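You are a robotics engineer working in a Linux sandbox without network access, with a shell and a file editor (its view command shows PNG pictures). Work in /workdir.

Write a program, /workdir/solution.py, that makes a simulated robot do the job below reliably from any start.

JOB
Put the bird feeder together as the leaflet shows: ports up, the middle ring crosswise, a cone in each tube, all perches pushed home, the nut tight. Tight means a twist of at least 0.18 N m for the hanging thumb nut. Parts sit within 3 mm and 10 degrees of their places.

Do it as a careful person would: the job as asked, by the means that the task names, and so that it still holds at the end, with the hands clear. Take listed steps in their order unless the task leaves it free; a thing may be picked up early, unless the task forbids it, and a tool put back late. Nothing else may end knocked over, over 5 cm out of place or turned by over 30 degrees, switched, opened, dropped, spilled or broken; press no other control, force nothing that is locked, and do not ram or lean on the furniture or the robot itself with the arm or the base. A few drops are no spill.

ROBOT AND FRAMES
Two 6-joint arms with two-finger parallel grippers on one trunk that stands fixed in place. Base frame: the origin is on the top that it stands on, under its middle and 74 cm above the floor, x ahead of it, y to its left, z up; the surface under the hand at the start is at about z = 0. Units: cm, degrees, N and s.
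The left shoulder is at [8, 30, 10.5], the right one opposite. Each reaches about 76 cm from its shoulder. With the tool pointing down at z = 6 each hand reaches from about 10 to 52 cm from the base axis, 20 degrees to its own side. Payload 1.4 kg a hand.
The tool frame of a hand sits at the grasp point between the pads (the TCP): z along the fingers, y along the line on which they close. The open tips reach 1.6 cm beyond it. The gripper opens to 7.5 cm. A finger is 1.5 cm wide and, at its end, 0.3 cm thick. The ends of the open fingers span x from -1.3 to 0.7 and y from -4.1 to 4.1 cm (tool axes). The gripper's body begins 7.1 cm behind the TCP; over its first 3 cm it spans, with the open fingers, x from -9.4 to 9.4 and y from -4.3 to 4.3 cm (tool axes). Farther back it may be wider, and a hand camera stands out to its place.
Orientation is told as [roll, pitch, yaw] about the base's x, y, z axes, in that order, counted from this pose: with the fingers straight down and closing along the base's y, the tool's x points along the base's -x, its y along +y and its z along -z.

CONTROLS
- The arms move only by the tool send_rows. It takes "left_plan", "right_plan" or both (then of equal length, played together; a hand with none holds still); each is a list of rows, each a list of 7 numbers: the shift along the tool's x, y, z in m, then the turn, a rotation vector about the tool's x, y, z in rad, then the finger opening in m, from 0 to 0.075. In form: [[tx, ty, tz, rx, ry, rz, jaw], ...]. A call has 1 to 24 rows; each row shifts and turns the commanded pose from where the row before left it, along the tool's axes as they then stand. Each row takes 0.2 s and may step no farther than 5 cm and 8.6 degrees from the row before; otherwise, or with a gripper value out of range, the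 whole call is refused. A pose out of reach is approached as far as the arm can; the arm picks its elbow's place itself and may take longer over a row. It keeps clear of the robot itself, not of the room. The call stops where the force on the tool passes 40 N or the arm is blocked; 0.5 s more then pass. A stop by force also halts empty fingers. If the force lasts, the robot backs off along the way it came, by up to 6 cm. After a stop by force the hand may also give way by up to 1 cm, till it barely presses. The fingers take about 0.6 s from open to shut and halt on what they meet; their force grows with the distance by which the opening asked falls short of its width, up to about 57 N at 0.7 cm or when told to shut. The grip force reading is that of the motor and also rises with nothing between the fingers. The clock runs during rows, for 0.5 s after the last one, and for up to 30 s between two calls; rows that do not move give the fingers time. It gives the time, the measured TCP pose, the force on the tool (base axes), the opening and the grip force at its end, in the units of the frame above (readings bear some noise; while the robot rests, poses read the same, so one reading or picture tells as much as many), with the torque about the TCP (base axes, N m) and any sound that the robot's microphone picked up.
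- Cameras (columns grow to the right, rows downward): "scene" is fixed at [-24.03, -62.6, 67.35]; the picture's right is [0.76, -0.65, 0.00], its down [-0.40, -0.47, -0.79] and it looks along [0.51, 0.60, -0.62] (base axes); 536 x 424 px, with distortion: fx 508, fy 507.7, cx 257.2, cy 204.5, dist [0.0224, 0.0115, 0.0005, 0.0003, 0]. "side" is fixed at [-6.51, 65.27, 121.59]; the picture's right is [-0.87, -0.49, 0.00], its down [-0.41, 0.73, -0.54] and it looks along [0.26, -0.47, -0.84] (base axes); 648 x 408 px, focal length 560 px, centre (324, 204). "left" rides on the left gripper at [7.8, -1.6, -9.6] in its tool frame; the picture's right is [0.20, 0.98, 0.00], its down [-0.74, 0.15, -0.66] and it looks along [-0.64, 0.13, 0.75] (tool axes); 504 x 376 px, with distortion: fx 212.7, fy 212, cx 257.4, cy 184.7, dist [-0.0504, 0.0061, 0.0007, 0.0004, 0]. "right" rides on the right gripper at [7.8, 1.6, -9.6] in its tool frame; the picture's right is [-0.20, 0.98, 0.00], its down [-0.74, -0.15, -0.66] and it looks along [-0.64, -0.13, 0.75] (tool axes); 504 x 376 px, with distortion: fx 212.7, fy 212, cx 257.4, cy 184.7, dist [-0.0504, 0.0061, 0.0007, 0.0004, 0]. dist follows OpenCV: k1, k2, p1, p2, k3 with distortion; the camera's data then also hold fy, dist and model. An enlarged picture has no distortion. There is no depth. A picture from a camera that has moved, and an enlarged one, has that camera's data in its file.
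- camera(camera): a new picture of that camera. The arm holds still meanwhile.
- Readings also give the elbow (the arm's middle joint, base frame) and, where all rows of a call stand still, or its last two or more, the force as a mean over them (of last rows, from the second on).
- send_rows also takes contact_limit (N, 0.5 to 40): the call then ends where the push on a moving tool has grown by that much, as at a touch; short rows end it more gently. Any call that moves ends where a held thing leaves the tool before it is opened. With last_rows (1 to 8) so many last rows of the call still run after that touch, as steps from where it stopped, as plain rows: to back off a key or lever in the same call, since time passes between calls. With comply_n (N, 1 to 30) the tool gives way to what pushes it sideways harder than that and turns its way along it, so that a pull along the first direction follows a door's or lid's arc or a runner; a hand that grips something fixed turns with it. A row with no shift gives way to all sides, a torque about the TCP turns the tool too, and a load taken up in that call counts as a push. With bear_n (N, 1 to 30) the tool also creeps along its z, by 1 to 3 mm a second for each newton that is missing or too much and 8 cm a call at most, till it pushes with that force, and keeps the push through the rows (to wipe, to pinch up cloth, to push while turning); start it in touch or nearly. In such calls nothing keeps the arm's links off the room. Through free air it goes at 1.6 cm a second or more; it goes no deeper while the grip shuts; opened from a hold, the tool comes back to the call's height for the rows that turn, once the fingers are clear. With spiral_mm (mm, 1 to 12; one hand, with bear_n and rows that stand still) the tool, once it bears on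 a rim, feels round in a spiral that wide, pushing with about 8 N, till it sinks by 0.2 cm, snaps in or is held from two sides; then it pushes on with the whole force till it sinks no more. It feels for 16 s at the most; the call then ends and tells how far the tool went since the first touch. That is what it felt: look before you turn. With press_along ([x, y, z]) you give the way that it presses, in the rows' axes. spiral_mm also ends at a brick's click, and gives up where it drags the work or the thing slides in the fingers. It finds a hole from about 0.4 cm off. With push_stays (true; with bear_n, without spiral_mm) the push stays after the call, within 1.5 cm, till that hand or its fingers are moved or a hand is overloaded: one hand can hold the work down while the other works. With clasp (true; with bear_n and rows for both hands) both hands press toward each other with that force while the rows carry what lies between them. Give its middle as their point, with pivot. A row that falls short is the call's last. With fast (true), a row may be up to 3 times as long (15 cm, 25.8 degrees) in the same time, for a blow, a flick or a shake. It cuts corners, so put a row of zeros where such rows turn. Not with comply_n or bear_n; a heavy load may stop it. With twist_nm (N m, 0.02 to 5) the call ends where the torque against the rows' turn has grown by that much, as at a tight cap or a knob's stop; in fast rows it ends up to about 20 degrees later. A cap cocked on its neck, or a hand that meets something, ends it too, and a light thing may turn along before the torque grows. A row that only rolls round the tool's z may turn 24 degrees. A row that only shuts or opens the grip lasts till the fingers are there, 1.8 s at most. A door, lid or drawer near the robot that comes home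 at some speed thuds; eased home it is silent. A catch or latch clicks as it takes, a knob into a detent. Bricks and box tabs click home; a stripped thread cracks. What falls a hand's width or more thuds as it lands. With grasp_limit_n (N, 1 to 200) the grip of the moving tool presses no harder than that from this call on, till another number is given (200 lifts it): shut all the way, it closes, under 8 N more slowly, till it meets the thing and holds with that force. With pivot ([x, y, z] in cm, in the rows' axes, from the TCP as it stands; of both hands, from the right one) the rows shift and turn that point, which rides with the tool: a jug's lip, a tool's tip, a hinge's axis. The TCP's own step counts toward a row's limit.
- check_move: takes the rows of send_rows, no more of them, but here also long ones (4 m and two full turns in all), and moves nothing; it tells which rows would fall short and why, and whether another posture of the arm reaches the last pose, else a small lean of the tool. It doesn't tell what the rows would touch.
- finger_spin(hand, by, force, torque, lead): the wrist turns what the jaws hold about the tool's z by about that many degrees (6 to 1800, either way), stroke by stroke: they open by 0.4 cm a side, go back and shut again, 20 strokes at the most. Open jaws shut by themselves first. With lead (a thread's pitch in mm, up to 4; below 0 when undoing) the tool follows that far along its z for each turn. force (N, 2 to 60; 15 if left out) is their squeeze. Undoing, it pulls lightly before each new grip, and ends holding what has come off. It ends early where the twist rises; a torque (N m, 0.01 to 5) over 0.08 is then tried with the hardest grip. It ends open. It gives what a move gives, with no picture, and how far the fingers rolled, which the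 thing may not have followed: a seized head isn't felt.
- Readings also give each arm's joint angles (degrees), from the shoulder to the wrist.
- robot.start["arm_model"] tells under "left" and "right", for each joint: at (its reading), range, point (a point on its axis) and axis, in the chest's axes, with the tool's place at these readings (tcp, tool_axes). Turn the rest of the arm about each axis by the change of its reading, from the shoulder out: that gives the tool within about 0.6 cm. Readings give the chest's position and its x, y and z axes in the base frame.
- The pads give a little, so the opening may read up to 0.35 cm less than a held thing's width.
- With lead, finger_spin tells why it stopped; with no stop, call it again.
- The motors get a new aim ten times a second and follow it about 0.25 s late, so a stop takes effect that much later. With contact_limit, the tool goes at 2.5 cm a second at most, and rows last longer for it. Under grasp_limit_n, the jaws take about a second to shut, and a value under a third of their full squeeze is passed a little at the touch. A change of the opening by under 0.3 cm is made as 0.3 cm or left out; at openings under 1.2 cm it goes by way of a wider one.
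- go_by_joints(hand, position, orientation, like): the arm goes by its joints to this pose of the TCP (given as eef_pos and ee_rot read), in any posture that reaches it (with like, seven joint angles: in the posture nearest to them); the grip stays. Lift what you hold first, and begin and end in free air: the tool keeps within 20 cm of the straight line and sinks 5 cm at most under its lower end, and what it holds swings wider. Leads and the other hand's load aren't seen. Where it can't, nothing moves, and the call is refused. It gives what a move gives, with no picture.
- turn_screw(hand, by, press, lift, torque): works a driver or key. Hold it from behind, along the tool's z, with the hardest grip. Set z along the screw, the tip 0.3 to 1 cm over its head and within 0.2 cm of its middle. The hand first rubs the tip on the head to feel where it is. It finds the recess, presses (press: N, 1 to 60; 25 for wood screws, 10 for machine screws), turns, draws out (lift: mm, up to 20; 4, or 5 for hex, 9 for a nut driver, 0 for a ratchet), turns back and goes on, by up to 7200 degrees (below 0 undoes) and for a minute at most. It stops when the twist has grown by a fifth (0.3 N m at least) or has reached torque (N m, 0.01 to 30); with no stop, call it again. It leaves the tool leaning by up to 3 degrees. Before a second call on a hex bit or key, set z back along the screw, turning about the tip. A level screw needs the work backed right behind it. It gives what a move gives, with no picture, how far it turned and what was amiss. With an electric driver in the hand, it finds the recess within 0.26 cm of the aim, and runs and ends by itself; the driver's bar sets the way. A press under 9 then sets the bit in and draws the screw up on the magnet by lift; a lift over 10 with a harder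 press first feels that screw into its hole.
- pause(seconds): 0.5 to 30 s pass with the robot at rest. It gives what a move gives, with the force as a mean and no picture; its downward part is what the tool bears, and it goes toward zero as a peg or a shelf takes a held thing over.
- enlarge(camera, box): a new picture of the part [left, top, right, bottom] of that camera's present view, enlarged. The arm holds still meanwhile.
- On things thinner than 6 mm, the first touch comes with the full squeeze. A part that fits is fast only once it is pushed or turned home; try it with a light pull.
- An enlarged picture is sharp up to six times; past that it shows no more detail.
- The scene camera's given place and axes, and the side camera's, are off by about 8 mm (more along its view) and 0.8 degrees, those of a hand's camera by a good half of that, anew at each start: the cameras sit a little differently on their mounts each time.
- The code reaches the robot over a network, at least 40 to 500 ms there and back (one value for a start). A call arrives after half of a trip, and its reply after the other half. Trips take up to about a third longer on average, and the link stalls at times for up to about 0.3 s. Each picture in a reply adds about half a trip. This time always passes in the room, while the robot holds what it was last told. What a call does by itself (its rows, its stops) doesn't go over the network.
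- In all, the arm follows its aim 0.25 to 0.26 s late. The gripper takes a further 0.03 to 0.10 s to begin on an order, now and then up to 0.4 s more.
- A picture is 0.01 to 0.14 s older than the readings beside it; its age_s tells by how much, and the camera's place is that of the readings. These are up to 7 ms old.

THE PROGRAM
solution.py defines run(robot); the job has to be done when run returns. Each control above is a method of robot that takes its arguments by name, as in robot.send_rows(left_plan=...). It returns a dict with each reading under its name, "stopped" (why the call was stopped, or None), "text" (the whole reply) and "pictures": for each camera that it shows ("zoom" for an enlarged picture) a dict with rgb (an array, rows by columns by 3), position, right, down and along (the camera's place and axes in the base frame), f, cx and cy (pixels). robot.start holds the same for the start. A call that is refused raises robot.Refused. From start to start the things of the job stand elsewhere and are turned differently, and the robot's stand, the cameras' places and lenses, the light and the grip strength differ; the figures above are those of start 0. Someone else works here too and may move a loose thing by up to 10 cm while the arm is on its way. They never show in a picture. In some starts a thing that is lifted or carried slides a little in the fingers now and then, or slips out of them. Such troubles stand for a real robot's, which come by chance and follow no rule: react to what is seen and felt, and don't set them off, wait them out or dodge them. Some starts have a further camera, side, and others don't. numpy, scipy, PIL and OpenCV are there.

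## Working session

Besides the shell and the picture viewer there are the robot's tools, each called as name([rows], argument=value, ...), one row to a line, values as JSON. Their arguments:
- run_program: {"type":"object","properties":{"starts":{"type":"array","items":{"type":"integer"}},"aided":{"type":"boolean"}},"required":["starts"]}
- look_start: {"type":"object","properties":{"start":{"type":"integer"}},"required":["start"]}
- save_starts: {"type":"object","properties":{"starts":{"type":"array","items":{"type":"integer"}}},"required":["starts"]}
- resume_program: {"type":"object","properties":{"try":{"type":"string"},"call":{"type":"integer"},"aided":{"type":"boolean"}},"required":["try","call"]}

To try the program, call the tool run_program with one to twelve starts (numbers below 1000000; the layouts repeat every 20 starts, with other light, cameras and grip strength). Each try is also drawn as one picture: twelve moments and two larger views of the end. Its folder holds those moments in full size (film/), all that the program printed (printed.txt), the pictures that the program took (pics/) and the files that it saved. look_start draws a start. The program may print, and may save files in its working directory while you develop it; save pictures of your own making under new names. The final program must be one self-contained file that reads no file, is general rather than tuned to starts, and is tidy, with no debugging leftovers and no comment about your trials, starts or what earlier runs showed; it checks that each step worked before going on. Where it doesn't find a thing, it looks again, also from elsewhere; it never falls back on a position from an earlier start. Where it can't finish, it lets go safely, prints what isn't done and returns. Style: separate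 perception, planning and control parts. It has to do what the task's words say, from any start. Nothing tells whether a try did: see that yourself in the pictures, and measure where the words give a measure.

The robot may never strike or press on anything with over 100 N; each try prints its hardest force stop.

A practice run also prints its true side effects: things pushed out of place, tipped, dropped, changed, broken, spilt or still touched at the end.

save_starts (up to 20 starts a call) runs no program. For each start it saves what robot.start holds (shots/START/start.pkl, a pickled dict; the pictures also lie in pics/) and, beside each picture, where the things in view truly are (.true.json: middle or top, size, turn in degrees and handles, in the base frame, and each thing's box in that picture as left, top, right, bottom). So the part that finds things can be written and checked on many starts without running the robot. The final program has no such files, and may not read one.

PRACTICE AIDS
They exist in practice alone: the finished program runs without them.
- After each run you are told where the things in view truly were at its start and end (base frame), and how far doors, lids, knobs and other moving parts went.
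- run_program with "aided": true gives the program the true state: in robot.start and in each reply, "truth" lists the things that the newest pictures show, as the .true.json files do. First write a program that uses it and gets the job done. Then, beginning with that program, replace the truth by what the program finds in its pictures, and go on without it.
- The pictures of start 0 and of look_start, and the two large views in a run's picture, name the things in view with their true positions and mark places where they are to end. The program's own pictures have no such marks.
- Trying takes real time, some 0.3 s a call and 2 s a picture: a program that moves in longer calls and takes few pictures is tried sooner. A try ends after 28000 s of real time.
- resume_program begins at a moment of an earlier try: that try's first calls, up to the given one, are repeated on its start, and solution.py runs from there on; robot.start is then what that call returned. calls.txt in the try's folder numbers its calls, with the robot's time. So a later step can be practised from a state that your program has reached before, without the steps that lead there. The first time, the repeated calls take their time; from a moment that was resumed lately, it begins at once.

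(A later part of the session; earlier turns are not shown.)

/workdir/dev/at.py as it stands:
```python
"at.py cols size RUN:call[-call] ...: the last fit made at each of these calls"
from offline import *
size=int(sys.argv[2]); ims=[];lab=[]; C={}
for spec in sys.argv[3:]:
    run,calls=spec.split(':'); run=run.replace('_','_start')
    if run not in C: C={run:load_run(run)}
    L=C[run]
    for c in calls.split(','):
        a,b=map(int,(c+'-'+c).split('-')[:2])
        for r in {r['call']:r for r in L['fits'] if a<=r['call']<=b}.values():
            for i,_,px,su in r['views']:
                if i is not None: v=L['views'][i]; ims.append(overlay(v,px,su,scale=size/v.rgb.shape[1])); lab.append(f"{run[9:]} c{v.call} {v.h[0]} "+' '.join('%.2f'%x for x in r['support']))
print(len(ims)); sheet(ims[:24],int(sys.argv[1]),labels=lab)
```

run_program(starts=[155,156,157,158,159,160,161,162,163,164,165,166], aided=false)

```text
start 155: the program ran to its end; ended at 2501 s after 1840 calls; force stops 0; side effects: none; picture: runs/040_start155/film.png
truly, at the start (base frame, cm): bird feeder base middle [26.0, -3.0, 12.4], turned -90.0 degrees; port ring middle [39.5, 34.7, 1.9], turned -90.0 degrees; yellow seed cone middle [39.5, 17.1, 1.7], turned -90.0 degrees; clear seed tube middle [39.5, 24.5, 2.3], turned -90.0 degrees; wooden perch middle [26.6, -27.3, 2.0], turned -90.0 degrees; wooden perch middle [26.6, -39.7, 2.0], turned -90.0 degrees; port ring middle [29.5, 34.7, 1.9], turned -90.0 degrees; yellow seed cone middle [29.5, 17.1, 1.7], turned -90.0 degrees; clear seed tube middle [29.5, 24.5, 2.3], turned -90.0 degrees; wooden perch middle [21.6, -27.3, 2.0], turned -90.0 degrees; wooden perch middle [21.6, -39.7, 2.0], turned -90.0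 degrees; port ring middle [19.5, 34.7, 1.9], turned -90.0 degrees; yellow seed cone middle [19.5, 17.1, 1.7], turned -90.0 degrees; clear seed tube middle [19.5, 24.5, 2.3], turned -90.0 degrees; wooden perch middle [16.6, -27.3, 2.0], turned -90.0 degrees; wooden perch middle [16.6, -39.7, 2.0], turned -90.0 degrees
truly, at the end (base frame, cm): bird feeder base middle [26.9, -3.3, 12.4], turned -124.0 degrees; port ring middle [26.9, -3.4, 9.1], turned -124.0 degrees; yellow seed cone middle [26.9, -3.3, 5.7], turned -170.0 degrees; clear seed tube middle [26.9, -3.4, 6.3], turned -110.0 degrees; wooden perch middle [23.5, -8.4, 8.5], turned -124.0 degrees; wooden perch middle [32.0, -6.7, 14.1], turned 146.0 degrees; port ring middle [26.9, -3.3, 3.5], turned -34.0 degrees; yellow seed cone middle [26.9, -3.4, 11.3], turned 138.0 degrees; clear seed tube middle [26.9, -3.4, 11.9], turned -102.0 degrees; wooden perch middle [30.4, 1.6, 8.5], turned 55.0 degrees; wooden perch middle [32.0, -6.7, 2.9], turned -34.0 degrees; port ring middle [27.0, -3.4, 14.7], turned -34.0 degrees; yellow seed cone middle [26.9, -3.4, 16.9], turned 162.0 degrees; clear seed tube middle [27.0, -3.4, 17.4], turned -158.0 degrees; wooden perch middle [21.9, 0.0, 14.1], turned -34.0 degrees; wooden perch middle [21.9, 0.1, 2.9], turned 146.0 degrees
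== call 1824 step15 t=2478 real 5917
!! 971 a ring doesn't stand there with both its perches
 0.01 -0.15 -0.05] []
   stack [ 0.06 -0.18  0.08  0.52 -0.12  0.23] 0.55
== call 1824 step15 t=2478 real 5917
END step 15
real 5940 cpu 708 calls 1840 pics 627

start 156: the program ran to its end; ended at 3270 s after 1963 calls; force stops 0; side effects: none; picture: runs/040_start156/film.png
truly, at the start (base frame, cm): bird feeder base middle [31.0, -3.0, 12.4], turned -90.0 degrees; port ring middle [44.5, 34.7, 1.9], turned -90.0 degrees; yellow seed cone middle [44.5, 17.1, 1.7], turned -90.0 degrees; clear seed tube middle [44.5, 24.5, 2.3], turned -90.0 degrees; wooden perch middle [31.6, -27.3, 2.0], turned -90.0 degrees; wooden perch middle [31.6, -39.7, 2.0], turned -90.0 degrees; port ring middle [34.5, 34.7, 1.9], turned -90.0 degrees; yellow seed cone middle [34.5, 17.1, 1.7], turned -90.0 degrees; clear seed tube middle [34.5, 24.5, 2.3], turned -90.0 degrees; wooden perch middle [26.6, -27.3, 2.0], turned -90.0 degrees; wooden perch middle [26.6, -39.7, 2.0], turned -90.0 degrees; port ring middle [24.5, 34.7, 1.9], turned -90.0 degrees; yellow seed cone middle [24.5, 17.1, 1.7], turned -90.0 degrees; clear seed tube middle [24.5, 24.5, 2.3], turned -90.0 degrees; wooden perch middle [21.6, -27.3, 2.0], turned -90.0 degrees; wooden perch middle [21.6, -39.7, 2.0], turned -90.0 degrees
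truly, at the end (base frame, cm): bird feeder base middle [31.1, -3.0, 12.4], turned -91.0 degrees; port ring middle [51.5, 22.7, 1.9], turned 69.0 degrees; yellow seed cone middle [51.5, 24.1, 3.8], turned -106.0 degrees; clear seed tube middle [51.6, 23.0, 5.0], turned -40.0 degrees; wooden perch middle [37.2, -3.3, 2.9], turned 178.0 degrees; wooden perch middle [53.7, 28.3, 1.5], turned 69.0 degrees; port ring middle [31.1, -3.0, 3.5], turned -2.0 degrees; yellow seed cone middle [31.1, -3.1, 5.7], turned -177.0 degrees; clear seed tube middle [31.1, -3.0, 11.9], turned -74.0 degrees; wooden perch middle [31.0, -9.1, 8.5], turned -91.0 degrees; wooden perch middle [49.2, 17.1, 1.4], turned -113.0 degrees; port ring middle [31.1, -3.0, 9.1], turned 89.0 degrees; yellow seed cone middle [31.1, -3.0, 11.3], turned -176.0 degrees; clear seed tube middle [31.2, -3.0, 6.3], turned -167.0 degrees; wooden perch middle [31.2, 3.0, 8.5], turned 89.0 degrees; wooden perch middle [25.1, -2.8, 2.9], turned 177.0 degrees
== call 1953 trouble t=3255 real 5386
!! 1585 the fingers missed the tube
!! 1769 the tube isn't where it was
!! 1953 the fingers missed the tube
!! GAVE UP the fingers missed the tube
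 1953 the fingers missed the tube
== call 1953 trouble t=3255 real 5386
!! GAVE UP the fingers missed the tube
END step 10
real 5396 cpu 684 calls 1963 pics 704

start 157: the program ran to its end; ended at 2825 s after 2001 calls; force stops 0; side effects: none; picture: runs/040_start157/film.png
truly, at the start (base frame, cm): bird feeder base middle [31.0, -8.0, 12.4], turned -90.0 degrees; port ring middle [42.4, 30.8, 1.9], turned -89.0 degrees; yellow seed cone middle [42.8, 13.2, 1.7], turned -89.0 degrees; clear seed tube middle [42.7, 20.6, 2.3], turned -89.0 degrees; wooden perch middle [32.9, -36.8, 2.0], turned -89.0 degrees; wooden perch middle [33.2, -49.2, 2.0], turned -89.0 degrees; port ring middle [32.5, 30.6, 1.9], turned -89.0 degrees; yellow seed cone middle [32.8, 13.0, 1.7], turned -89.0 degrees; clear seed tube middle [32.7, 20.4, 2.3], turned -89.0 degrees; wooden perch middle [27.9, -37.0, 2.0], turned -89.0 degrees; wooden perch middle [28.2, -49.4, 2.0], turned -89.0 degrees; port ring middle [22.5, 30.4, 1.9], turned -89.0 degrees; yellow seed cone middle [22.8, 12.8, 1.7], turned -89.0 degrees; clear seed tube middle [22.7, 20.2, 2.3], turned -89.0 degrees; wooden perch middle [22.9, -37.1, 2.0], turned -89.0 degrees; wooden perch middle [23.2, -49.5, 2.0], turned -89.0 degrees
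truly, at the end (base frame, cm): bird feeder base middle [31.0, -8.0, 12.4], turned -91.0 degrees; port ring middle [31.0, -8.0, 9.1], turned -90.0 degrees; yellow seed cone middle [31.0, -8.0, 11.3], turned 161.0 degrees; clear seed tube middle [31.0, -8.0, 6.3], turned -124.0 degrees; wooden perch middle [31.0, -2.0, 8.5], turned -90.0 degrees; wooden perch middle [37.1, -8.2, 3.0], turned -1.0 degrees; port ring middle [31.1, -8.0, 3.5], turned 179.0 degrees; yellow seed cone middle [31.0, -8.0, 5.7], turned 173.0 degrees; clear seed tube middle [36.6, 22.1, 2.3], turned -71.0 degrees; wooden perch middle [49.2, 2.9, 2.0], turned -117.0 degrees; wooden perch middle [25.0, -7.8, 2.9], turned 177.0 degrees; port ring middle [52.1, 8.2, 1.5], turned -120.0 degrees; yellow seed cone middle [45.8, 0.3, 1.2], turned -160.0 degrees; clear seed tube middle [31.0, -8.1, 11.9], turned -167.0 degrees; wooden perch middle [30.9, -14.1, 8.5], turned 89.0 degrees; wooden perch middle [55.0, 13.5, 1.9], turned 63.0 degrees
== call 1973 trouble t=2790 real 5222
!! 1803 the tube and the rod aren't to be seen together
!! 1895 the tube and the rod aren't to be seen together
!! 1973 the tube and the rod aren't to be seen together
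!! GAVE UP the tube and the rod aren't to be seen together
 down 0.25 -0.7 [-0.02 -0.04  0.07]
   down 0.05 -3.0 [-0.01  0.03  0.13]
   down -0.1 2.1 [-0.01 -0.06  0.13]
END step 10
real 5259 cpu 800 calls 2001 pics 741

start 158: the program ran to its end; ended at 2560 s after 1826 calls; force stops 0; side effects: none; picture: runs/040_start158/film.png
truly, at the start (base frame, cm): bird feeder base middle [26.0, -3.0, 12.4], turned -90.0 degrees; port ring middle [39.5, 34.7, 1.9], turned -90.0 degrees; yellow seed cone middle [39.5, 17.1, 1.7], turned -90.0 degrees; clear seed tube middle [39.5, 24.5, 2.3], turned -90.0 degrees; wooden perch middle [26.6, -27.3, 2.0], turned -90.0 degrees; wooden perch middle [26.6, -39.7, 2.0], turned -90.0 degrees; port ring middle [29.5, 34.7, 1.9], turned -90.0 degrees; yellow seed cone middle [29.5, 17.1, 1.7], turned -90.0 degrees; clear seed tube middle [29.5, 24.5, 2.3], turned -90.0 degrees; wooden perch middle [21.6, -27.3, 2.0], turned -90.0 degrees; wooden perch middle [21.6, -39.7, 2.0], turned -90.0 degrees; port ring middle [19.5, 34.7, 1.9], turned -90.0 degrees; yellow seed cone middle [19.5, 17.1, 1.7], turned -90.0 degrees; clear seed tube middle [19.5, 24.5, 2.3], turned -90.0 degrees; wooden perch middle [16.6, -27.3, 2.0], turned -90.0 degrees; wooden perch middle [16.6, -39.7, 2.0], turned -90.0 degrees
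truly, at the end (base frame, cm): bird feeder base middle [26.3, -3.3, 12.4], turned -90.0 degrees; port ring middle [26.3, -3.3, 9.1], turned 90.0 degrees; yellow seed cone middle [26.3, -3.3, 5.7], turned 170.0 degrees; clear seed tube middle [26.2, -3.3, 6.3], turned -74.0 degrees; wooden perch middle [32.3, -3.4, 2.9], turned -1.0 degrees; wooden perch middle [26.2, -9.3, 8.5], turned -91.0 degrees; port ring middle [26.3, -3.3, 3.5], turned 179.0 degrees; yellow seed cone middle [26.3, -3.4, 11.3], turned -175.0 degrees; clear seed tube middle [26.2, -3.2, 11.9], turned -69.0 degrees; wooden perch middle [20.2, -3.2, 2.9], turned -1.0 degrees; wooden perch middle [20.2, -3.2, 14.1], turned -1.0 degrees; port ring middle [26.2, -3.3, 14.7], turned 179.0 degrees; yellow seed cone middle [26.3, -3.3, 16.9], turned -167.0 degrees; clear seed tube middle [26.2, -3.3, 17.5], turned -141.0 degrees; wooden perch middle [32.3, -3.4, 14.1], turned -1.0 degrees; wooden perch middle [26.3, 2.8, 8.5], turned 89.0 degrees
== call 1807 step15 t=2531 real 5597
!! 1198 the roof isn't where it was
 0.14 -0.23 -0.01] []
   stack [-0.04 -0.04 -0.07 -0.02  0.15 -0.1 ] 0.55
== call 1807 step15 t=2531 real 5597
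END step 15
real 5628 cpu 650 calls 1826 pics 615

start 159: the program ran to its end; ended at 2199 s after 1620 calls; force stops 0; side effects: none; picture: runs/040_start159/film.png
truly, at the start (base frame, cm): bird feeder base middle [26.0, -3.0, 12.4], turned -90.0 degrees; port ring middle [39.1, 35.5, 1.9], turned -91.0 degrees; yellow seed cone middle [39.0, 17.9, 1.7], turned -91.0 degrees; clear seed tube middle [39.0, 25.3, 2.3], turned -91.0 degrees; wooden perch middle [26.6, -27.3, 2.0], turned -90.0 degrees; wooden perch middle [26.6, -39.7, 2.0], turned -90.0 degrees; port ring middle [29.1, 35.6, 1.9], turned -91.0 degrees; yellow seed cone middle [29.0, 18.0, 1.7], turned -91.0 degrees; clear seed tube middle [29.0, 25.4, 2.3], turned -91.0 degrees; wooden perch middle [21.6, -27.3, 2.0], turned -90.0 degrees; wooden perch middle [21.6, -39.7, 2.0], turned -90.0 degrees; port ring middle [19.1, 35.7, 1.9], turned -91.0 degrees; yellow seed cone middle [19.0, 18.1, 1.7], turned -91.0 degrees; clear seed tube middle [19.0, 25.5, 2.3], turned -91.0 degrees; wooden perch middle [16.6, -27.3, 2.0], turned -90.0 degrees; wooden perch middle [16.6, -39.7, 2.0], turned -90.0 degrees
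truly, at the end (base frame, cm): bird feeder base middle [26.0, -2.9, 12.4], turned -97.0 degrees; port ring middle [26.0, -2.9, 9.1], turned 84.0 degrees; yellow seed cone middle [25.9, -2.9, 5.7], turned 154.0 degrees; clear seed tube middle [26.0, -2.9, 6.3], turned -115.0 degrees; wooden perch middle [26.6, 3.2, 8.5], turned 84.0 degrees; wooden perch middle [20.0, -2.2, 2.9], turned 173.0 degrees; port ring middle [26.0, -2.9, 3.5], turned 173.0 degrees; yellow seed cone middle [25.9, -2.9, 11.3], turned 165.0 degrees; clear seed tube middle [26.0, -2.9, 17.5], turned -100.0 degrees; wooden perch middle [32.0, -3.6, 14.1], turned 173.0 degrees; wooden perch middle [25.3, -8.9, 8.5], turned 83.0 degrees; port ring middle [26.0, -2.9, 14.7], turned -7.0 degrees; yellow seed cone middle [26.0, -2.9, 16.9], turned -71.0 degrees; clear seed tube middle [25.9, -2.9, 11.9], turned -132.0 degrees; wooden perch middle [20.0, -2.1, 14.1], turned -7.0 degrees; wooden perch middle [32.0, -3.7, 2.9], turned -7.0 degrees
== call 1603 step15 t=2174 real 5145
 0.   -0.14 -0.15] []
   stack [-0.01 -0.11  0.1   0.03 -0.13  1.25] 0.49
== call 1603 step15 t=2174 real 5145
END step 15
real 5171 cpu 685 calls 1620 pics 551

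start 160: the program ran to its end; ended at 3513 s after 2245 calls; force stops 0; side effects: none; picture: runs/040_start160/film.png
truly, at the start (base frame, cm): bird feeder base middle [31.0, -3.0, 12.4], turned -90.0 degrees; port ring middle [44.1, 35.0, 1.9], turned -90.0 degrees; yellow seed cone middle [44.1, 17.4, 1.7], turned -90.0 degrees; clear seed tube middle [44.1, 24.8, 2.3], turned -90.0 degrees; wooden perch middle [30.4, -27.3, 2.0], turned -90.0 degrees; wooden perch middle [30.4, -39.7, 2.0], turned -90.0 degrees; port ring middle [34.1, 35.0, 1.9], turned -90.0 degrees; yellow seed cone middle [34.1, 17.4, 1.7], turned -90.0 degrees; clear seed tube middle [34.1, 24.8, 2.3], turned -90.0 degrees; wooden perch middle [25.4, -27.3, 2.0], turned -90.0 degrees; wooden perch middle [25.4, -39.7, 2.0], turned -90.0 degrees; port ring middle [24.1, 35.0, 1.9], turned -90.0 degrees; yellow seed cone middle [24.1, 17.4, 1.7], turned -90.0 degrees; clear seed tube middle [24.1, 24.8, 2.3], turned -90.0 degrees; wooden perch middle [20.4, -27.3, 2.0], turned -90.0 degrees; wooden perch middle [20.4, -39.7, 2.0], turned -90.0 degrees
truly, at the end (base frame, cm): bird feeder base middle [31.6, -2.8, 12.4], turned -89.0 degrees; port ring middle [31.6, -2.8, 9.1], turned -90.0 degrees; yellow seed cone middle [31.6, -2.8, 16.9], turned 157.0 degrees; clear seed tube middle [31.6, -2.8, 6.3], turned -70.0 degrees; wooden perch middle [31.6, 3.2, 8.5], turned -90.0 degrees; wooden perch middle [25.5, -2.9, 2.9], turned -179.0 degrees; port ring middle [31.5, -2.8, 3.5], turned 1.0 degrees; yellow seed cone middle [31.6, -2.8, 5.7], turned 162.0 degrees; clear seed tube middle [31.6, -2.9, 17.5], turned -83.0 degrees; wooden perch middle [37.7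, -2.9, 14.1], turned 180.0 degrees; wooden perch middle [25.5, -2.8, 14.1], turned 0.0 degrees; port ring middle [31.6, -2.9, 14.7], turned 0.0 degrees; yellow seed cone middle [31.6, -2.8, 11.3], turned -158.0 degrees; clear seed tube middle [31.6, -2.8, 11.9], turned 176.0 degrees; wooden perch middle [37.6, -2.7, 2.9], turned -179.0 degrees; wooden perch middle [31.6, -8.9, 8.5], turned 90.0 degrees
== call 2219 step15 t=3478 real 6692
!! 337 the right arm was stopped: stopped in row 6 (right hand): the held thing left the tool; the commanded p
!! 1205 a ring doesn't stand there with both its perches
!! 1381 the left arm was stopped: stopped in row 4 (left hand): the held thing left the tool; the commanded po
 0.06 -0.23 -0.03] []
   stack [ 0.04 -0.1  -0.19  0.38  0.19  0.25] 0.54
== call 2219 step15 t=3478 real 6692
END step 15
real 6730 cpu 910 calls 2245 pics 777

start 161: the program ran to its end; ended at 2495 s after 1778 calls; force stops 0; side effects: none; picture: runs/040_start161/film.png
truly, at the start (base frame, cm): bird feeder base middle [31.0, -8.0, 12.4], turned -90.0 degrees; port ring middle [43.2, 30.2, 1.9], turned -92.0 degrees; yellow seed cone middle [42.7, 12.6, 1.7], turned -92.0 degrees; clear seed tube middle [42.9, 20.0, 2.3], turned -92.0 degrees; wooden perch middle [32.8, -36.6, 2.0], turned -96.0 degrees; wooden perch middle [31.5, -48.9, 2.0], turned -96.0 degrees; port ring middle [33.2, 30.5, 1.9], turned -92.0 degrees; yellow seed cone middle [32.7, 12.9, 1.7], turned -92.0 degrees; clear seed tube middle [32.9, 20.3, 2.3], turned -92.0 degrees; wooden perch middle [27.8, -36.1, 2.0], turned -96.0 degrees; wooden perch middle [26.5, -48.4, 2.0], turned -96.0 degrees; port ring middle [23.2, 30.8, 1.9], turned -92.0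 degrees; yellow seed cone middle [22.7, 13.2, 1.7], turned -92.0 degrees; clear seed tube middle [22.9, 20.6, 2.3], turned -92.0 degrees; wooden perch middle [22.8, -35.6, 2.0], turned -96.0 degrees; wooden perch middle [21.6, -47.9, 2.0], turned -96.0 degrees
truly, at the end (base frame, cm): bird feeder base middle [31.0, -8.1, 12.4], turned -91.0 degrees; port ring middle [31.0, -8.1, 9.1], turned 88.0 degrees; yellow seed cone middle [31.0, -8.1, 11.3], turned -176.0 degrees; clear seed tube middle [31.0, -8.1, 11.9], turned -72.0 degrees; wooden perch middle [30.8, -14.1, 8.5], turned 87.0 degrees; wooden perch middle [31.3, -2.0, 8.5], turned 87.0 degrees; port ring middle [31.0, -8.1, 3.5], turned -1.0 degrees; yellow seed cone middle [31.0, -8.0, 5.7], turned 165.0 degrees; clear seed tube middle [31.0, -8.1, 17.5], turned -66.0 degrees; wooden perch middle [37.1, -8.1, 14.1], turned 0.0 degrees; wooden perch middle [25.0, -8.0, 14.1], turned 179.0 degrees; port ring middle [31.0, -8.1, 14.7], turned 179.0 degrees; yellow seed cone middle [31.0, -8.1, 16.9], turned 180.0 degrees; clear seed tube middle [31.0, -8.1, 6.3], turned -167.0 degrees; wooden perch middle [37.1, -8.2, 2.9], turned -1.0 degrees; wooden perch middle [25.0, -8.0, 2.9], turned 178.0 degrees
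== call 1758 step15 t=2469 real 5447
!! 1194 the washer isn't where it was
 0.04 -0.25  0.04] []
   stack [ 0.01 -0.09 -0.04  0.26  0.21  1.21] 0.56
== call 1758 step15 t=2469 real 5447
END step 15
real 5469 cpu 694 calls 1778 pics 572

start 162: the program ran to its end; ended at 2650 s after 1831 calls; force stops 0; side effects: none; picture: runs/040_start162/film.png
truly, at the start (base frame, cm): bird feeder base middle [26.0, -8.0, 12.4], turned -90.0 degrees; port ring middle [38.4, 31.2, 1.9], turned -88.0 degrees; yellow seed cone middle [38.9, 13.6, 1.7], turned -88.0 degrees; clear seed tube middle [38.7, 21.0, 2.3], turned -88.0 degrees; wooden perch middle [26.6, -32.3, 2.0], turned -90.0 degrees; wooden perch middle [26.6, -44.7, 2.0], turned -90.0 degrees; port ring middle [28.4, 31.0, 1.9], turned -88.0 degrees; yellow seed cone middle [28.9, 13.4, 1.7], turned -88.0 degrees; clear seed tube middle [28.7, 20.8, 2.3], turned -88.0 degrees; wooden perch middle [21.6, -32.3, 2.0], turned -90.0 degrees; wooden perch middle [21.6, -44.7, 2.0], turned -90.0 degrees; port ring middle [18.4, 30.7, 1.9], turned -88.0 degrees; yellow seed cone middle [18.9, 13.1, 1.7], turned -88.0 degrees; clear seed tube middle [18.7, 20.5, 2.3], turned -88.0 degrees; wooden perch middle [16.6, -32.3, 2.0], turned -90.0 degrees; wooden perch middle [16.6, -44.7, 2.0], turned -90.0 degrees
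truly, at the end (base frame, cm): bird feeder base middle [26.1, -6.9, 12.4], turned -108.0 degrees; port ring middle [26.0, -6.9, 9.1], turned -106.0 degrees; yellow seed cone middle [26.1, -6.9, 5.7], turned 146.0 degrees; clear seed tube middle [26.1, -6.9, 6.3], turned -123.0 degrees; wooden perch middle [20.3, -5.0, 14.1], turned 162.0 degrees; wooden perch middle [27.8, -1.1, 8.5], turned 73.0 degrees; port ring middle [26.1, -6.9, 3.5], turned 163.0 degrees; yellow seed cone middle [26.1, -6.9, 11.3], turned 166.0 degrees; clear seed tube middle [26.1, -6.9, 11.9], turned -96.0 degrees; wooden perch middle [20.3, -5.1, 2.9], turned -17.0 degrees; wooden perch middle [31.9, -8.7, 2.9], turned -17.0 degrees; port ring middle [26.0, -6.9, 14.7], turned 162.0 degrees; yellow seed cone middle [26.1, -6.9, 16.9], turned -166.0 degrees; clear seed tube middle [26.0, -6.9, 17.5], turned -163.0 degrees; wooden perch middle [31.8, -8.7, 14.1], turned -18.0 degrees; wooden perch middle [24.4, -12.7, 8.5], turned -106.0 degrees
== call 1812 step15 t=2623 real 5744
!! 854 the left arm was stopped: stopped in row 3 (left hand): the held thing left the tool; the commanded pos
 0.16  0.03 -0.02] []
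   stack [ 0.47  0.5  -0.01  0.09  0.02 -9.83] 0.49
== call 1812 step15 t=2623 real 5744
END step 15
real 5768 cpu 668 calls 1831 pics 602

start 163: the program ran to its end; ended at 2374 s after 1726 calls; force stops 0; side effects: none; picture: runs/040_start163/film.png
truly, at the start (base frame, cm): bird feeder base middle [26.0, -3.0, 12.4], turned -90.0 degrees; port ring middle [38.4, 35.8, 1.9], turned -88.0 degrees; yellow seed cone middle [38.9, 18.2, 1.7], turned -88.0 degrees; clear seed tube middle [38.7, 25.6, 2.3], turned -88.0 degrees; wooden perch middle [26.6, -27.3, 2.0], turned -90.0 degrees; wooden perch middle [26.6, -39.7, 2.0], turned -90.0 degrees; port ring middle [28.5, 35.5, 1.9], turned -88.0 degrees; yellow seed cone middle [28.9, 17.9, 1.7], turned -88.0 degrees; clear seed tube middle [28.7, 25.3, 2.3], turned -88.0 degrees; wooden perch middle [21.6, -27.3, 2.0], turned -90.0 degrees; wooden perch middle [21.6, -39.7, 2.0], turned -90.0 degrees; port ring middle [18.5, 35.2, 1.9], turned -88.0 degrees; yellow seed cone middle [18.9, 17.6, 1.7], turned -88.0 degrees; clear seed tube middle [18.7, 25.0, 2.3], turned -88.0 degrees; wooden perch middle [16.6, -27.3, 2.0], turned -90.0 degrees; wooden perch middle [16.6, -39.7, 2.0], turned -90.0 degrees
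truly, at the end (base frame, cm): bird feeder base middle [26.2, -2.9, 12.4], turned -88.0 degrees; port ring middle [26.2, -2.8, 9.1], turned -89.0 degrees; yellow seed cone middle [26.1, -2.8, 5.7], turned 149.0 degrees; clear seed tube middle [26.2, -2.9, 6.3], turned -81.0 degrees; wooden perch middle [20.1, -2.9, 2.9], turned -180.0 degrees; wooden perch middle [32.2, -2.8, 2.9], turned -180.0 degrees; port ring middle [26.2, -2.8, 3.5], turned 0.0 degrees; yellow seed cone middle [26.2, -2.8, 11.3], turned 178.0 degrees; clear seed tube middle [26.2, -2.8, 17.5], turned -82.0 degrees; wooden perch middle [26.1, 3.2, 8.5], turned -89.0 degrees; wooden perch middle [26.3, -8.9, 8.5], turned -89.0 degrees; port ring middle [26.2, -2.8, 14.7], turned 5.0 degrees; yellow seed cone middle [26.2, -2.8, 16.9], turned -51.0 degrees; clear seed tube middle [26.2, -2.8, 11.9], turned -130.0 degrees; wooden perch middle [20.1, -3.4, 14.1], turned 5.0 degrees; wooden perch middle [32.2, -2.3, 14.1], turned 5.0 degrees
== call 1708 step15 t=2350 real 5380
!! 473 the ring isn't where it was
 0.04 -0.12  0.  ] []
   stack [-0.06 -0.08  0.    0.06 -0.19  2.11] 0.55
== call 1708 step15 t=2350 real 5380
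END step 15
real 5404 cpu 615 calls 1726 pics 583

start 164: the program ran to its end; ended at 2903 s after 2253 calls; force stops 0; side effects: none; picture: runs/040_start164/film.png
truly, at the start (base frame, cm): bird feeder base middle [26.0, -3.0, 12.4], turned -90.0 degrees; port ring middle [38.5, 36.2, 1.9], turned -91.0 degrees; yellow seed cone middle [38.3, 18.6, 1.7], turned -91.0 degrees; clear seed tube middle [38.4, 26.0, 2.3], turned -91.0 degrees; wooden perch middle [26.6, -27.3, 2.0], turned -90.0 degrees; wooden perch middle [26.6, -39.7, 2.0], turned -90.0 degrees; port ring middle [28.5, 36.4, 1.9], turned -91.0 degrees; yellow seed cone middle [28.3, 18.8, 1.7], turned -91.0 degrees; clear seed tube middle [28.4, 26.2, 2.3], turned -91.0 degrees; wooden perch middle [21.6, -27.3, 2.0], turned -90.0 degrees; wooden perch middle [21.6, -39.7, 2.0], turned -90.0 degrees; port ring middle [18.5, 36.5, 1.9], turned -91.0 degrees; yellow seed cone middle [18.3, 18.9, 1.7], turned -91.0 degrees; clear seed tube middle [18.4, 26.3, 2.3], turned -91.0 degrees; wooden perch middle [16.6, -27.3, 2.0], turned -90.0 degrees; wooden perch middle [16.6, -39.7, 2.0], turned -90.0 degrees
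truly, at the end (base frame, cm): bird feeder base middle [25.7, -4.5, 12.4], turned -92.0 degrees; port ring middle [25.7, -4.5, 14.7], turned -6.0 degrees; yellow seed cone middle [25.8, -4.5, 5.7], turned 160.0 degrees; clear seed tube middle [25.7, -4.5, 6.3], turned 150.0 degrees; wooden perch middle [31.8, -4.7, 2.9], turned -2.0 degrees; wooden perch middle [19.7, -3.8, 14.1], turned -6.0 degrees; port ring middle [25.7, -4.5, 3.5], turned 178.0 degrees; yellow seed cone middle [25.7, -4.5, 11.3], turned 173.0 degrees; clear seed tube middle [25.8, -4.5, 11.9], turned -89.0 degrees; wooden perch middle [19.7, -4.3, 2.9], turned -2.0 degrees; wooden perch middle [31.8, -5.2, 14.1], turned -7.0 degrees; port ring middle [25.8, -4.5, 9.1], turned 87.0 degrees; yellow seed cone middle [27.4, -2.9, 17.1], turned -106.0 degrees; clear seed tube middle [18.7, 27.8, 2.3], turned -104.0 degrees; wooden perch middle [25.4, -10.5, 8.5], turned 87.0 degrees; wooden perch middle [26.1, 1.6, 8.6], turned 87.0 degrees
== call 2219 trouble t=2848 real 5868
!! 1969 the tube doesn't go into its ring
!! 2099 the tube doesn't go into its ring
!! 2219 the tube and the rod aren't to be seen together
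!! GAVE UP the tube and the rod aren't to be seen together
 .38 0.53]
   down -0.1 1.5 [0.07 0.49 0.65]
   climb sidestep [1.65 1.59 1.58 1.49] [-0. -0. -0.  0.  0. -0.]
END step 10
real 5935 cpu 960 calls 2253 pics 853

start 165: the program ran to its end; ended at 2867 s after 2140 calls; force stops 0; side effects: none; picture: runs/040_start165/film.png
truly, at the start (base frame, cm): bird feeder base middle [26.0, -3.0, 12.4], turned -90.0 degrees; port ring middle [39.5, 34.7, 1.9], turned -90.0 degrees; yellow seed cone middle [39.5, 17.1, 1.7], turned -90.0 degrees; clear seed tube middle [39.5, 24.5, 2.3], turned -90.0 degrees; wooden perch middle [26.6, -27.3, 2.0], turned -90.0 degrees; wooden perch middle [26.6, -39.7, 2.0], turned -90.0 degrees; port ring middle [29.5, 34.7, 1.9], turned -90.0 degrees; yellow seed cone middle [29.5, 17.1, 1.7], turned -90.0 degrees; clear seed tube middle [29.5, 24.5, 2.3], turned -90.0 degrees; wooden perch middle [21.6, -27.3, 2.0], turned -90.0 degrees; wooden perch middle [21.6, -39.7, 2.0], turned -90.0 degrees; port ring middle [19.5, 34.7, 1.9], turned -90.0 degrees; yellow seed cone middle [19.5, 17.1, 1.7], turned -90.0 degrees; clear seed tube middle [19.5, 24.5, 2.3], turned -90.0 degrees; wooden perch middle [16.6, -27.3, 2.0], turned -90.0 degrees; copper hood middle [38.0, -28.0, 2.2], turned -90.0 degrees
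truly, at the end (base frame, cm): bird feeder base middle [27.0, -1.8, 12.4], turned -102.0 degrees; port ring middle [27.0, -1.8, 9.1], turned 78.0 degrees; yellow seed cone middle [27.0, -1.9, 11.3], turned -180.0 degrees; clear seed tube middle [27.0, -1.8, 6.3], turned -118.0 degrees; wooden perch middle [32.9, -3.1, 2.9], turned -12.0 degrees; wooden perch middle [25.7, -7.7, 8.5], turned 78.0 degrees; port ring middle [27.0, -1.8, 3.5], turned -12.0 degrees; yellow seed cone middle [27.0, -1.8, 5.7], turned 162.0 degrees; clear seed tube middle [27.0, -1.8, 17.5], turned -81.0 degrees; wooden perch middle [21.1, -0.6, 2.9], turned -12.0 degrees; wooden perch middle [28.3, 4.1, 8.5], turned -102.0 degrees; port ring middle [27.0, -1.8, 14.7], turned -12.0 degrees; yellow seed cone middle [27.0, -1.8, 16.9], turned -55.0 degrees; clear seed tube middle [27.0, -1.8, 11.9], turned -144.0 degrees; wooden perch middle [21.1, -0.5, 14.1], turned -12.0 degrees; copper hood middle [27.0, -1.8, 20.6], turned -116.0 degrees
== call 2111 step15 t=2830 real 6412
!! 678 the base isn't where it was
!! 1250 the tube and the rod aren't to be seen together
!! 1356 the tube and the rod aren't to be seen together
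!! 1552 the tube and the rod aren't to be seen together
 0.02 -0.12 -0.06] []
   stack [ 0.1  -0.11 -0.19  0.48  0.7   1.11] 0.61
== call 2111 step15 t=2830 real 6412
END step 15
real 6457 cpu 839 calls 2140 pics 734

start 166: the program ran to its end; ended at 2861 s after 1858 calls; force stops 0; side effects: none; picture: runs/040_start166/film.png
truly, at the start (base frame, cm): bird feeder base middle [26.0, -3.0, 12.4], turned -90.0 degrees; port ring middle [39.1, 34.7, 1.9], turned -90.0 degrees; yellow seed cone middle [39.0, 17.1, 1.7], turned -90.0 degrees; clear seed tube middle [39.1, 24.5, 2.3], turned -90.0 degrees; wooden perch middle [26.6, -27.3, 2.0], turned -90.0 degrees; wooden perch middle [26.6, -39.7, 2.0], turned -90.0 degrees; port ring middle [29.1, 34.7, 1.9], turned -90.0 degrees; yellow seed cone middle [29.0, 17.1, 1.7], turned -90.0 degrees; clear seed tube middle [29.1, 24.5, 2.3], turned -90.0 degrees; wooden perch middle [21.6, -27.3, 2.0], turned -90.0 degrees; wooden perch middle [21.6, -39.7, 2.0], turned -90.0 degrees; port ring middle [19.1, 34.7, 1.9], turned -90.0 degrees; yellow seed cone middle [19.0, 17.1, 1.7], turned -90.0 degrees; clear seed tube middle [19.1, 24.5, 2.3], turned -90.0 degrees; wooden perch middle [16.6, -27.3, 2.0], turned -90.0 degrees; wooden perch middle [16.6, -39.7, 2.0], turned -90.0 degrees
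truly, at the end (base frame, cm): bird feeder base middle [26.5, -3.0, 12.4], turned -90.0 degrees; port ring middle [26.5, -3.0, 9.1], turned -91.0 degrees; yellow seed cone middle [26.5, -3.0, 5.7], turned -143.0 degrees; clear seed tube middle [26.5, -3.0, 6.3], turned -113.0 degrees; wooden perch middle [26.6, 3.0, 8.5], turned 90.0 degrees; wooden perch middle [32.5, -2.9, 2.9], turned -180.0 degrees; port ring middle [26.5, -3.0, 3.5], turned -180.0 degrees; yellow seed cone middle [26.5, -3.0, 11.3], turned -180.0 degrees; clear seed tube middle [26.5, -3.0, 12.3], turned -79.0 degrees; wooden perch middle [43.2, -0.9, 1.0], turned 118.0 degrees; wooden perch middle [20.4, -3.0, 3.0], turned -179.0 degrees; port ring middle [40.4, 4.5, 1.5], turned -62.0 degrees; yellow seed cone middle [19.0, 17.1, 1.7], turned -90.0 degrees; clear seed tube middle [19.1, 24.5, 2.3], turned -90.0 degrees; wooden perch middle [16.6, -27.3, 2.0], turned -90.0 degrees; wooden perch middle [26.4, -9.1, 8.5], turned -91.0 degrees
== call 1840 trouble t=2833 real 4783
!! 1459 no part that is needed next can be grasped
!! 1660 no part that is needed next can be grasped
!! 1840 no part that is needed next can be grasped
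!! GAVE UP no part that is needed next can be grasped
   down 0.25 -1.2 [-0.    0.05 -0.11]
   down 0.05 0.8 [ 0.01  0.06 -0.01]
   down -0.1 1.8 [-0.04  0.01  0.09]
END step 8
real 4815 cpu 672 calls 1858 pics 678
```

```bash
cd /workdir; for s in 156 157 164 165 166; do echo "--- $s"; grep -n "^!!\|^== call.*step" runs/040_start$s/dev.txt | cut -c1-130; done
```

```text
--- 156
27:== call 152 step1 t=222 real 502
34:== call 179 step2 t=292 real 577
102:== call 380 step3 t=713 real 1533
123:== call 437 step4 t=801 real 1661
147:== call 491 step5 t=885 real 1831
215:== call 694 step6 t=1283 real 2780
234:== call 747 step7 t=1366 real 2930
263:== call 809 step8 t=1458 real 3112
351:== call 1047 step9 t=1863 real 3861
370:== call 1100 step10 t=1940 real 3976
390:!! 1152 the tube and the rod aren't to be seen together
406:!! 1202 the fingers missed the tube
434:!! 1395 the fingers missed the tube
461:!! 1585 the fingers missed the tube
487:!! 1769 the tube isn't where it was
514:!! 1953 the fingers missed the tube
516:!! GAVE UP the fingers missed the tube
--- 157
27:== call 151 step1 t=174 real 453
33:== call 174 step2 t=229 real 509
86:!! 332 the left arm was stopped: stopped in row 4 (left hand): the held thing left the tool; the commanded pose is now the meas
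134:!! 522 the left arm was stopped: stopped in row 4 (left hand): the held thing left the tool; the commanded pose is now the mea
205:== call 779 step3 t=1154 real 2337
226:== call 839 step4 t=1236 real 2487
250:== call 893 step5 t=1300 real 2612
316:== call 1104 step6 t=1627 real 3341
335:== call 1161 step7 t=1699 real 3455
359:== call 1217 step8 t=1770 real 3607
427:== call 1441 step9 t=2135 real 4318
448:== call 1494 step10 t=2201 real 4413
468:!! 1546 the tube and the rod aren't to be seen together
496:!! 1640 the tube and the rod aren't to be seen together
523:!! 1720 the tube and the rod aren't to be seen together
551:!! 1803 the tube and the rod aren't to be seen together
579:!! 1895 the tube and the rod aren't to be seen together
606:!! 1973 the tube and the rod aren't to be seen together
608:!! GAVE UP the tube and the rod aren't to be seen together
--- 164
27:== call 154 step1 t=149 real 386
34:== call 179 step2 t=207 real 459
102:== call 375 step3 t=478 real 1066
122:== call 425 step4 t=544 real 1210
164:!! 535 the tube and the rod aren't to be seen together
181:== call 579 step5 t=730 real 1620
229:!! 731 a ring doesn't stand there with both its perches
320:== call 1104 step6 t=1504 real 3441
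340:== call 1159 step7 t=1567 real 3548
364:== call 1217 step8 t=1631 real 3689
367:!! 1229 the ring isn't where it was
426:== call 1461 step9 t=1939 real 4213
447:== call 1514 step10 t=1998 real 4312
475:!! 1580 the tube and the rod aren't to be seen together
526:!! 1714 the tube doesn't go into its ring
577:!! 1844 the tube doesn't go into its ring
628:!! 1969 the tube doesn't go into its ring
680:!! 2099 the tube doesn't go into its ring
725:!! 2219 the tube and the rod aren't to be seen together
727:!! GAVE UP the tube and the rod aren't to be seen together
--- 165
27:== call 146 step1 t=160 real 397
34:== call 173 step2 t=230 real 522
104:== call 388 step3 t=574 real 1365
125:== call 447 step4 t=641 real 1498
149:== call 509 step5 t=707 real 1621
203:!! 678 the base isn't where it was
249:== call 807 step6 t=1176 real 2792
269:== call 861 step7 t=1234 real 2912
300:== call 938 step8 t=1318 real 3097
366:== call 1144 step9 t=1617 real 3783
387:== call 1197 step10 t=1673 real 3895
408:!! 1250 the tube and the rod aren't to be seen together
446:!! 1356 the tube and the rod aren't to be seen together
524:!! 1552 the tube and the rod aren't to be seen together
546:== call 1607 step11 t=2102 real 4697
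569:== call 1678 step12 t=2177 real 4841
590:== call 1735 step13 t=2233 real 4932
633:== call 1837 step14 t=2397 real 5185
689:== call 2111 step15 t=2830 real 6412
--- 166
28:== call 145 step1 t=188 real 449
35:== call 174 step2 t=256 real 510
102:== call 373 step3 t=645 real 1359
121:== call 435 step4 t=730 real 1493
148:== call 507 step5 t=841 real 1745
216:== call 717 step6 t=1207 real 2626
235:== call 770 step7 t=1278 real 2754
259:== call 825 step8 t=1351 real 2880
277:!! 903 no part that is needed next can be grasped
304:!! 1085 no part that is needed next can be grasped
331:!! 1268 no part that is needed next can be grasped
358:!! 1459 no part that is needed next can be grasped
385:!! 1660 no part that is needed next can be grasped
412:!! 1840 no part that is needed next can be grasped
414:!! GAVE UP no part that is needed next can be grasped
```

View /workdir/runs/040_start156/film.png

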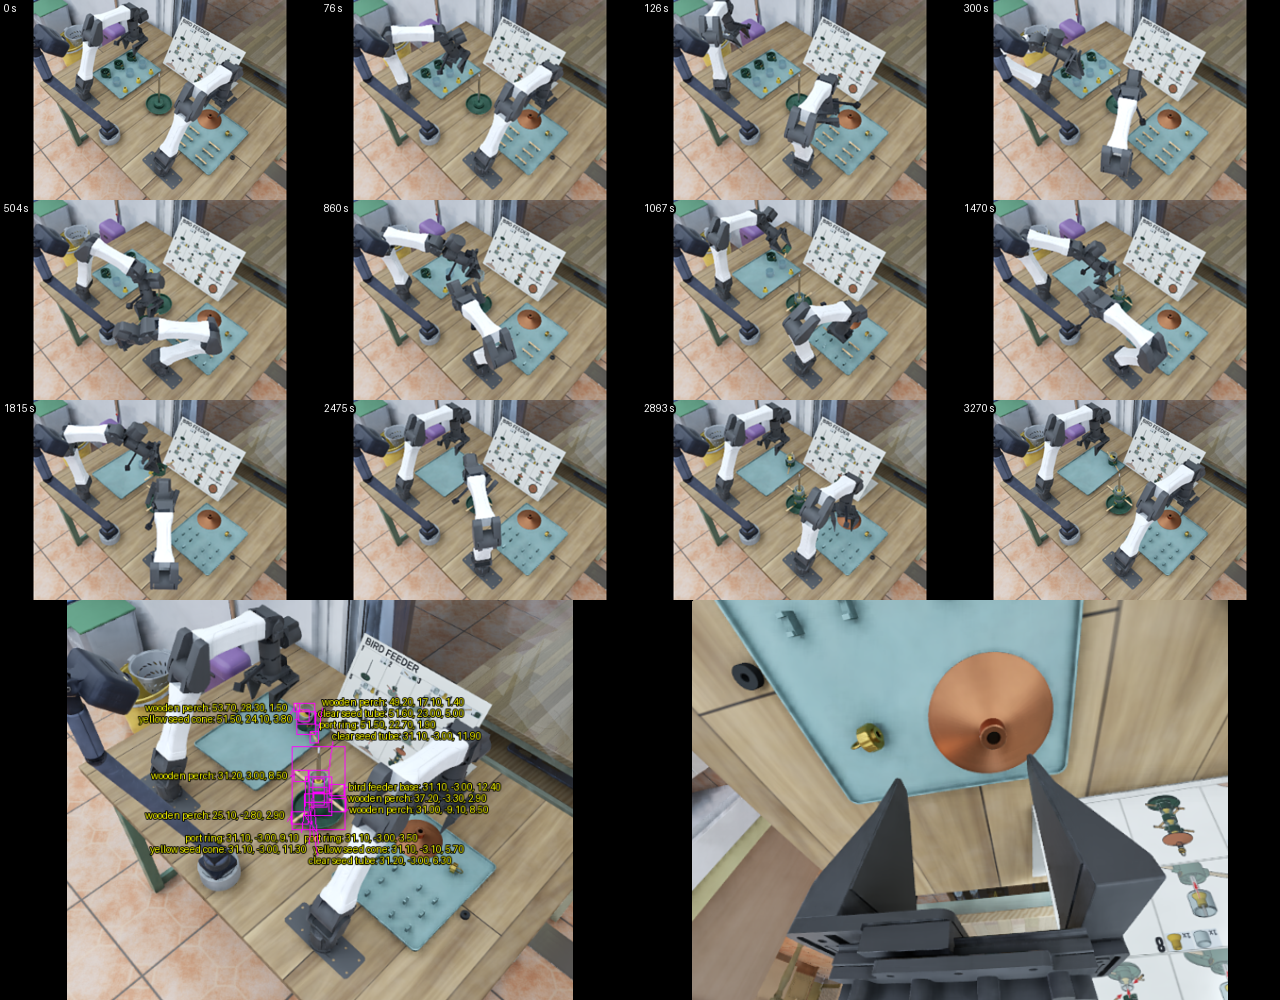

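```bash
cd /workdir; sed -n 371,406p runs/040_start156/dev.txt | cut -c1-150; echo ------; sed -n 455,496p runs/040_start157/dev.txt | cut -c1-150; echo -----; grep -h "landed" runs/040_start*/dev.txt | awk '{printf "%s | ", $0} NR%3==0{print ""}'
```

```text
   ways 38 0.97 left -42
   handiest left 0.81 -42
   lying tube [ 0.18 -0.1  -0.03 -0.11 -0.   -1.5 ] 0.65/0.99
   held tube [-0.09  0.04 -0.02  0.56 -0.68  0.55] 0.71/0.99 4.86
   stack [ 0.02 -0.02  0.06 -0.01 -0.06  0.11] 0.59
   held tube [ 0.01 -0.06  0.02  0.76 -0.02 -0.37] 0.68/0.99 4.81
   palm 1.51
      relate [-0.12  0.    0.  ] 1.65 [0.57 0.74] [-0.03  0.03 -0.01  0.58  0.22 -0.35]
   rel [-0.19  0.04 25.78] [ 0.39 -0.65]
      relate [-0.24  0.    0.  ] 1.73 [0.61 0.73] [ 0.01  0.01  0.01 -0.39 -0.27 -0.73]
   rel [-0.05  0.05 25.24] [0.06 0.17]
      relate [ 0.   -0.12  0.  ] 1.78 [0.56 0.71] [ 0.01 -0.04  0.    0.16 -0.19  0.32]
   rel [ 0.09 -0.01 23.85] [-0.21 -0.31]
      relate [-0.12  0.    0.  ] 1.77 [0.75 0.62] [-0.06  0.05 -0.02  0.09  0.38 -0.06]
   rel [-0.01  0.19 16.62] [ 0.29 -0.24]
      relate [-0.24  0.    0.12] 1.29 [0.45 0.57] [ 0.19 -0.19  0.16 -2.33 -2.33 -0.11]
   rel [ 0.22 -0.25 16.12] [-2.58  2.72]
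   landed [ 0.22 -0.25  0.52] 0.5
      relate [0.24 0.6  0.12] 1.14 [0.58 0.16] [ 0.15 -0.14 -0.12  1.33  1.6   0.21]
!! 1152 the tube and the rod aren't to be seen together
== call 1152 trouble t=2018 real 4128
   held tube [-0.19  0.    0.22 -1.21 -0.89 -2.17] 0.50/0.99 4.78
   down 0.5 -0.2 [ 1.59 -0.34  2.19]
   down 0.25 1.8 [ 1.76 -0.28  2.42]
   down 0.05 2.2 [ 1.86 -0.35  2.57]
   down -0.1 2.0 [ 1.9  -0.39  2.7 ]
   climb lookout [0.7 0.7 0.7 0.7] [ 1.  4. -9.  7. 49. 21. 35. 32.]
   climb lookout [0.7 0.7 0.7 0.7] [  0.  -4.  -2. -26.  69. -21. -33.  29.]
   climb lookout [0.7 0.7 0.7 0.7] [-0. -3.  2. 46. 58. 11. 35. 25.]
   stack [-0.01 -0.01  0.04 -0.04 -0.04  0.12] 0.46
   yaw [29.9  -2.41  0.04] 0.46 []
   ways 38 0.95 right 54
   handiest left 0.78 -60
   lying tube [-0.83 -1.03 -0.25  0.05 -0.1   2.98] 0.53/0.99
   width 0.0
!! 1202 the fingers missed the tube
------
   palm 1.74
      relate [ 0.   -0.24  0.  ] 1.75 [0.63 0.71] [ 0.02 -0.04 -0.    0.09 -0.16 -0.07]
   rel [ 0.05 -0.34 25.85] [-0.19 -0.01]
      relate [-0.12 -0.24  0.  ] 1.74 [0.62 0.73] [-0.    0.01  0.01 -0.1  -0.09  0.61]
   rel [-0.01 -0.01 25.2 ] [0.21 0.07]
      relate [-0.12 -0.24  0.  ] 1.68 [0.59 0.72] [-0.03  0.02 -0.01  0.32  0.38  0.19]
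   rel [-0.1   0.1  23.95] [ 0.51 -0.57]
      relate [0.12 0.   0.12] 1.67 [0.7  0.63] [-0.02  0.03 -0.   -0.05 -0.12  0.04]
   rel [ 0.06  0.15 16.95] [-0.29  0.09]
      relate [0.12 0.   0.12] 1.41 [0.45 0.59] [ 0.15 -0.33  0.05  2.27  0.63 -0.64]
   rel [ 0.08 -0.4  15.99] [ 0.39 -2.03]
   landed [ 0.08 -0.4   0.39] 0.46
      relate [0.12 0.36 0.12] 1.18 [0.58 0.11] [ 0.04 -0.07  0.   -0.71 -0.08  0.93]
!! 1546 the tube and the rod aren't to be seen together
== call 1546 trouble t=2259 real 4516
   [1548] left heard: thud
   held tube [-0.06  0.03  0.03  1.92 -1.39  1.11] 0.67/0.99 4.93
   down 0.5 0.6 [ 0.02 -0.   -0.03]
   down 0.25 -2.1 [-0.03 -0.07 -0.05]
   down 0.05 0.0 [-0.01 -0.05 -0.02]
   down -0.1 0.2 [ 0.16 -0.19  0.1 ]
   climb lookout [0.7 0.7 0.7 0.7] [ -1.   7.  -2. -57.  44. -25. -10.  31.]
   climb lookout [0.7 0.7 0.7 0.7] [ 2. -4. -5.  9. 68.  7. -7. 26.]
   climb lookout [0.7 0.7 0.7 0.7] [ 4. -8. -7. 33. 41. -1. 40. 26.]
   stack [-0.13  0.24  0.01 -0.14 -0.18  0.25] 0.47
   yaw [30.04 -7.34  0.01] 0.47 []
   ways 36 0.98 right 48
   handiest left 0.81 -66
   lying tube [ 0.28  0.07  0.01 -0.09 -0.14 -3.9 ] 0.82/0.99
   held tube [ 0.01  0.   -0.06 -0.71 -0.47 -0.55] 0.70/0.99 4.79
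   climb lookout [0.61 0.7  0.7  0.56] [-1.  7. -6. -4. 54. -3. 22. 31.]
   stack [-0.16 -0.21 -0.12 -0.13 -0.05  0.06] 0.50
   held tube [-0.   -0.02 -0.01 -2.25 -0.12 -1.47] 0.75/0.99 4.79
   palm 1.6
      relate [-0.24 -0.36 -0.24] 1.58 [0.68 0.61] [ 0.01  0.    0.01 -0.27 -0.23  0.58]
   rel [-0.19 -0.42 25.81] [-0.14  0.11]
      relate [-0.24 -0.36 -0.24] 1.82 [0.64 0.62] [-0.    0.01 -0.01  0.29  0.04  0.44]
   rel [ 0.03  0.09 25.18] [ 0.13 -0.3 ]
      relate [-0.24 -0.36 -0.24] 1.79 [0.69 0.59] [-0.01  0.03 -0.02  0.64  0.18  0.14]
   rel [-0.02  0.05 23.82] [ 0.43 -0.9 ]
      relate [ 0.   -0.12 -0.24] 1.47 [0.71 0.18] [ 0.01 -0.01  0.   -0.15  0.08 -0.44]
!! 1640 the tube and the rod aren't to be seen together
-----
   landed [ 0.04 -0.02  0.33] 0.04 |    landed [-0.03 -0.01  0.36] 0.05 |    landed [ 0.01 -0.13  0.34] 0.13 | 
   landed [ 0.21 -0.23  0.34] 0.31 |    landed [ 0.21 -0.33  0.41] 0.45 |    landed [-0.09 -0.08  0.47] 0.24 | 
   landed [ 0.22 -0.25  0.52] 0.5 |    landed [-0.05  0.06  0.37] 0.1 |    landed [ 0.07 -0.22  0.34] 0.23 | 
   landed [ 0.08 -0.4   0.39] 0.46 |    landed [-0.15  0.24  0.36] 0.3 |    landed [ 0.05 -0.2   0.48] 0.34 | 
   landed [0.19 0.12 0.45] 0.32 |    landed [ 0.04 -0.06  0.31] 0.07 |    landed [-0.17  0.1   0.4 ] 0.25 | 
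   landed [ 0.07 -0.15  0.38] 0.19 |    landed [-0.04 -0.11  0.46] 0.23 |    landed [0.11 0.07 0.41] 0.19 | 
   landed [ 0.15 -0.2   0.38] 0.28 |    landed [-0.03  0.12  0.38] 0.15 |    landed [ 0.01 -0.06  0.37] 0.08 | 
   landed [ 0.44 -0.47  0.4 ] 0.69 |    landed [0.02 0.05 0.42] 0.12 |    landed [-0.05  0.12  0.36] 0.13 | 
   landed [-0.1   0.25  0.36] 0.28 |    landed [ 0.01 -0.04  0.42] 0.11 |    landed [0.06 0.15 0.35] 0.16 | 
   landed [-0.07  0.12  0.46] 0.24 |    landed [ 0.16 -0.13  0.44] 0.29 |    landed [-0.21  0.36  0.53] 0.59 | 
   landed [-0.1   0.19  0.42] 0.27 |    landed [ 0.16 -0.15  0.5 ] 0.37 |    landed [0.1  0.05 0.63] 0.4 | 
   landed [0.39 0.4  0.61] 0.82 |    landed [ 0.07 -0.01  0.39] 0.11 |    landed [0.19 0.3  0.43] 0.43 | 
   landed [-0.01 -0.    0.33] 0.01 |    landed [ 0.51 -0.53  0.38] 0.77 |    landed [ 0.23 -0.32  0.39] 0.43 | 
   landed [ 0.24 -0.37  0.36] 0.45 |    landed [ 0.4  -0.35  0.39] 0.57 |    landed [-0.03  0.05  0.44] 0.14 | 
   landed [ 0.02 -0.08  0.46] 0.19 |    landed [-0.03  0.14  0.38] 0.18 |    landed [0.01 0.1  0.36] 0.11 | 
```

```bash
cd /workdir/dev; python3 at.py 4 320 040_156:1140-1152 040_157:1535-1546
```

```text
12
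```

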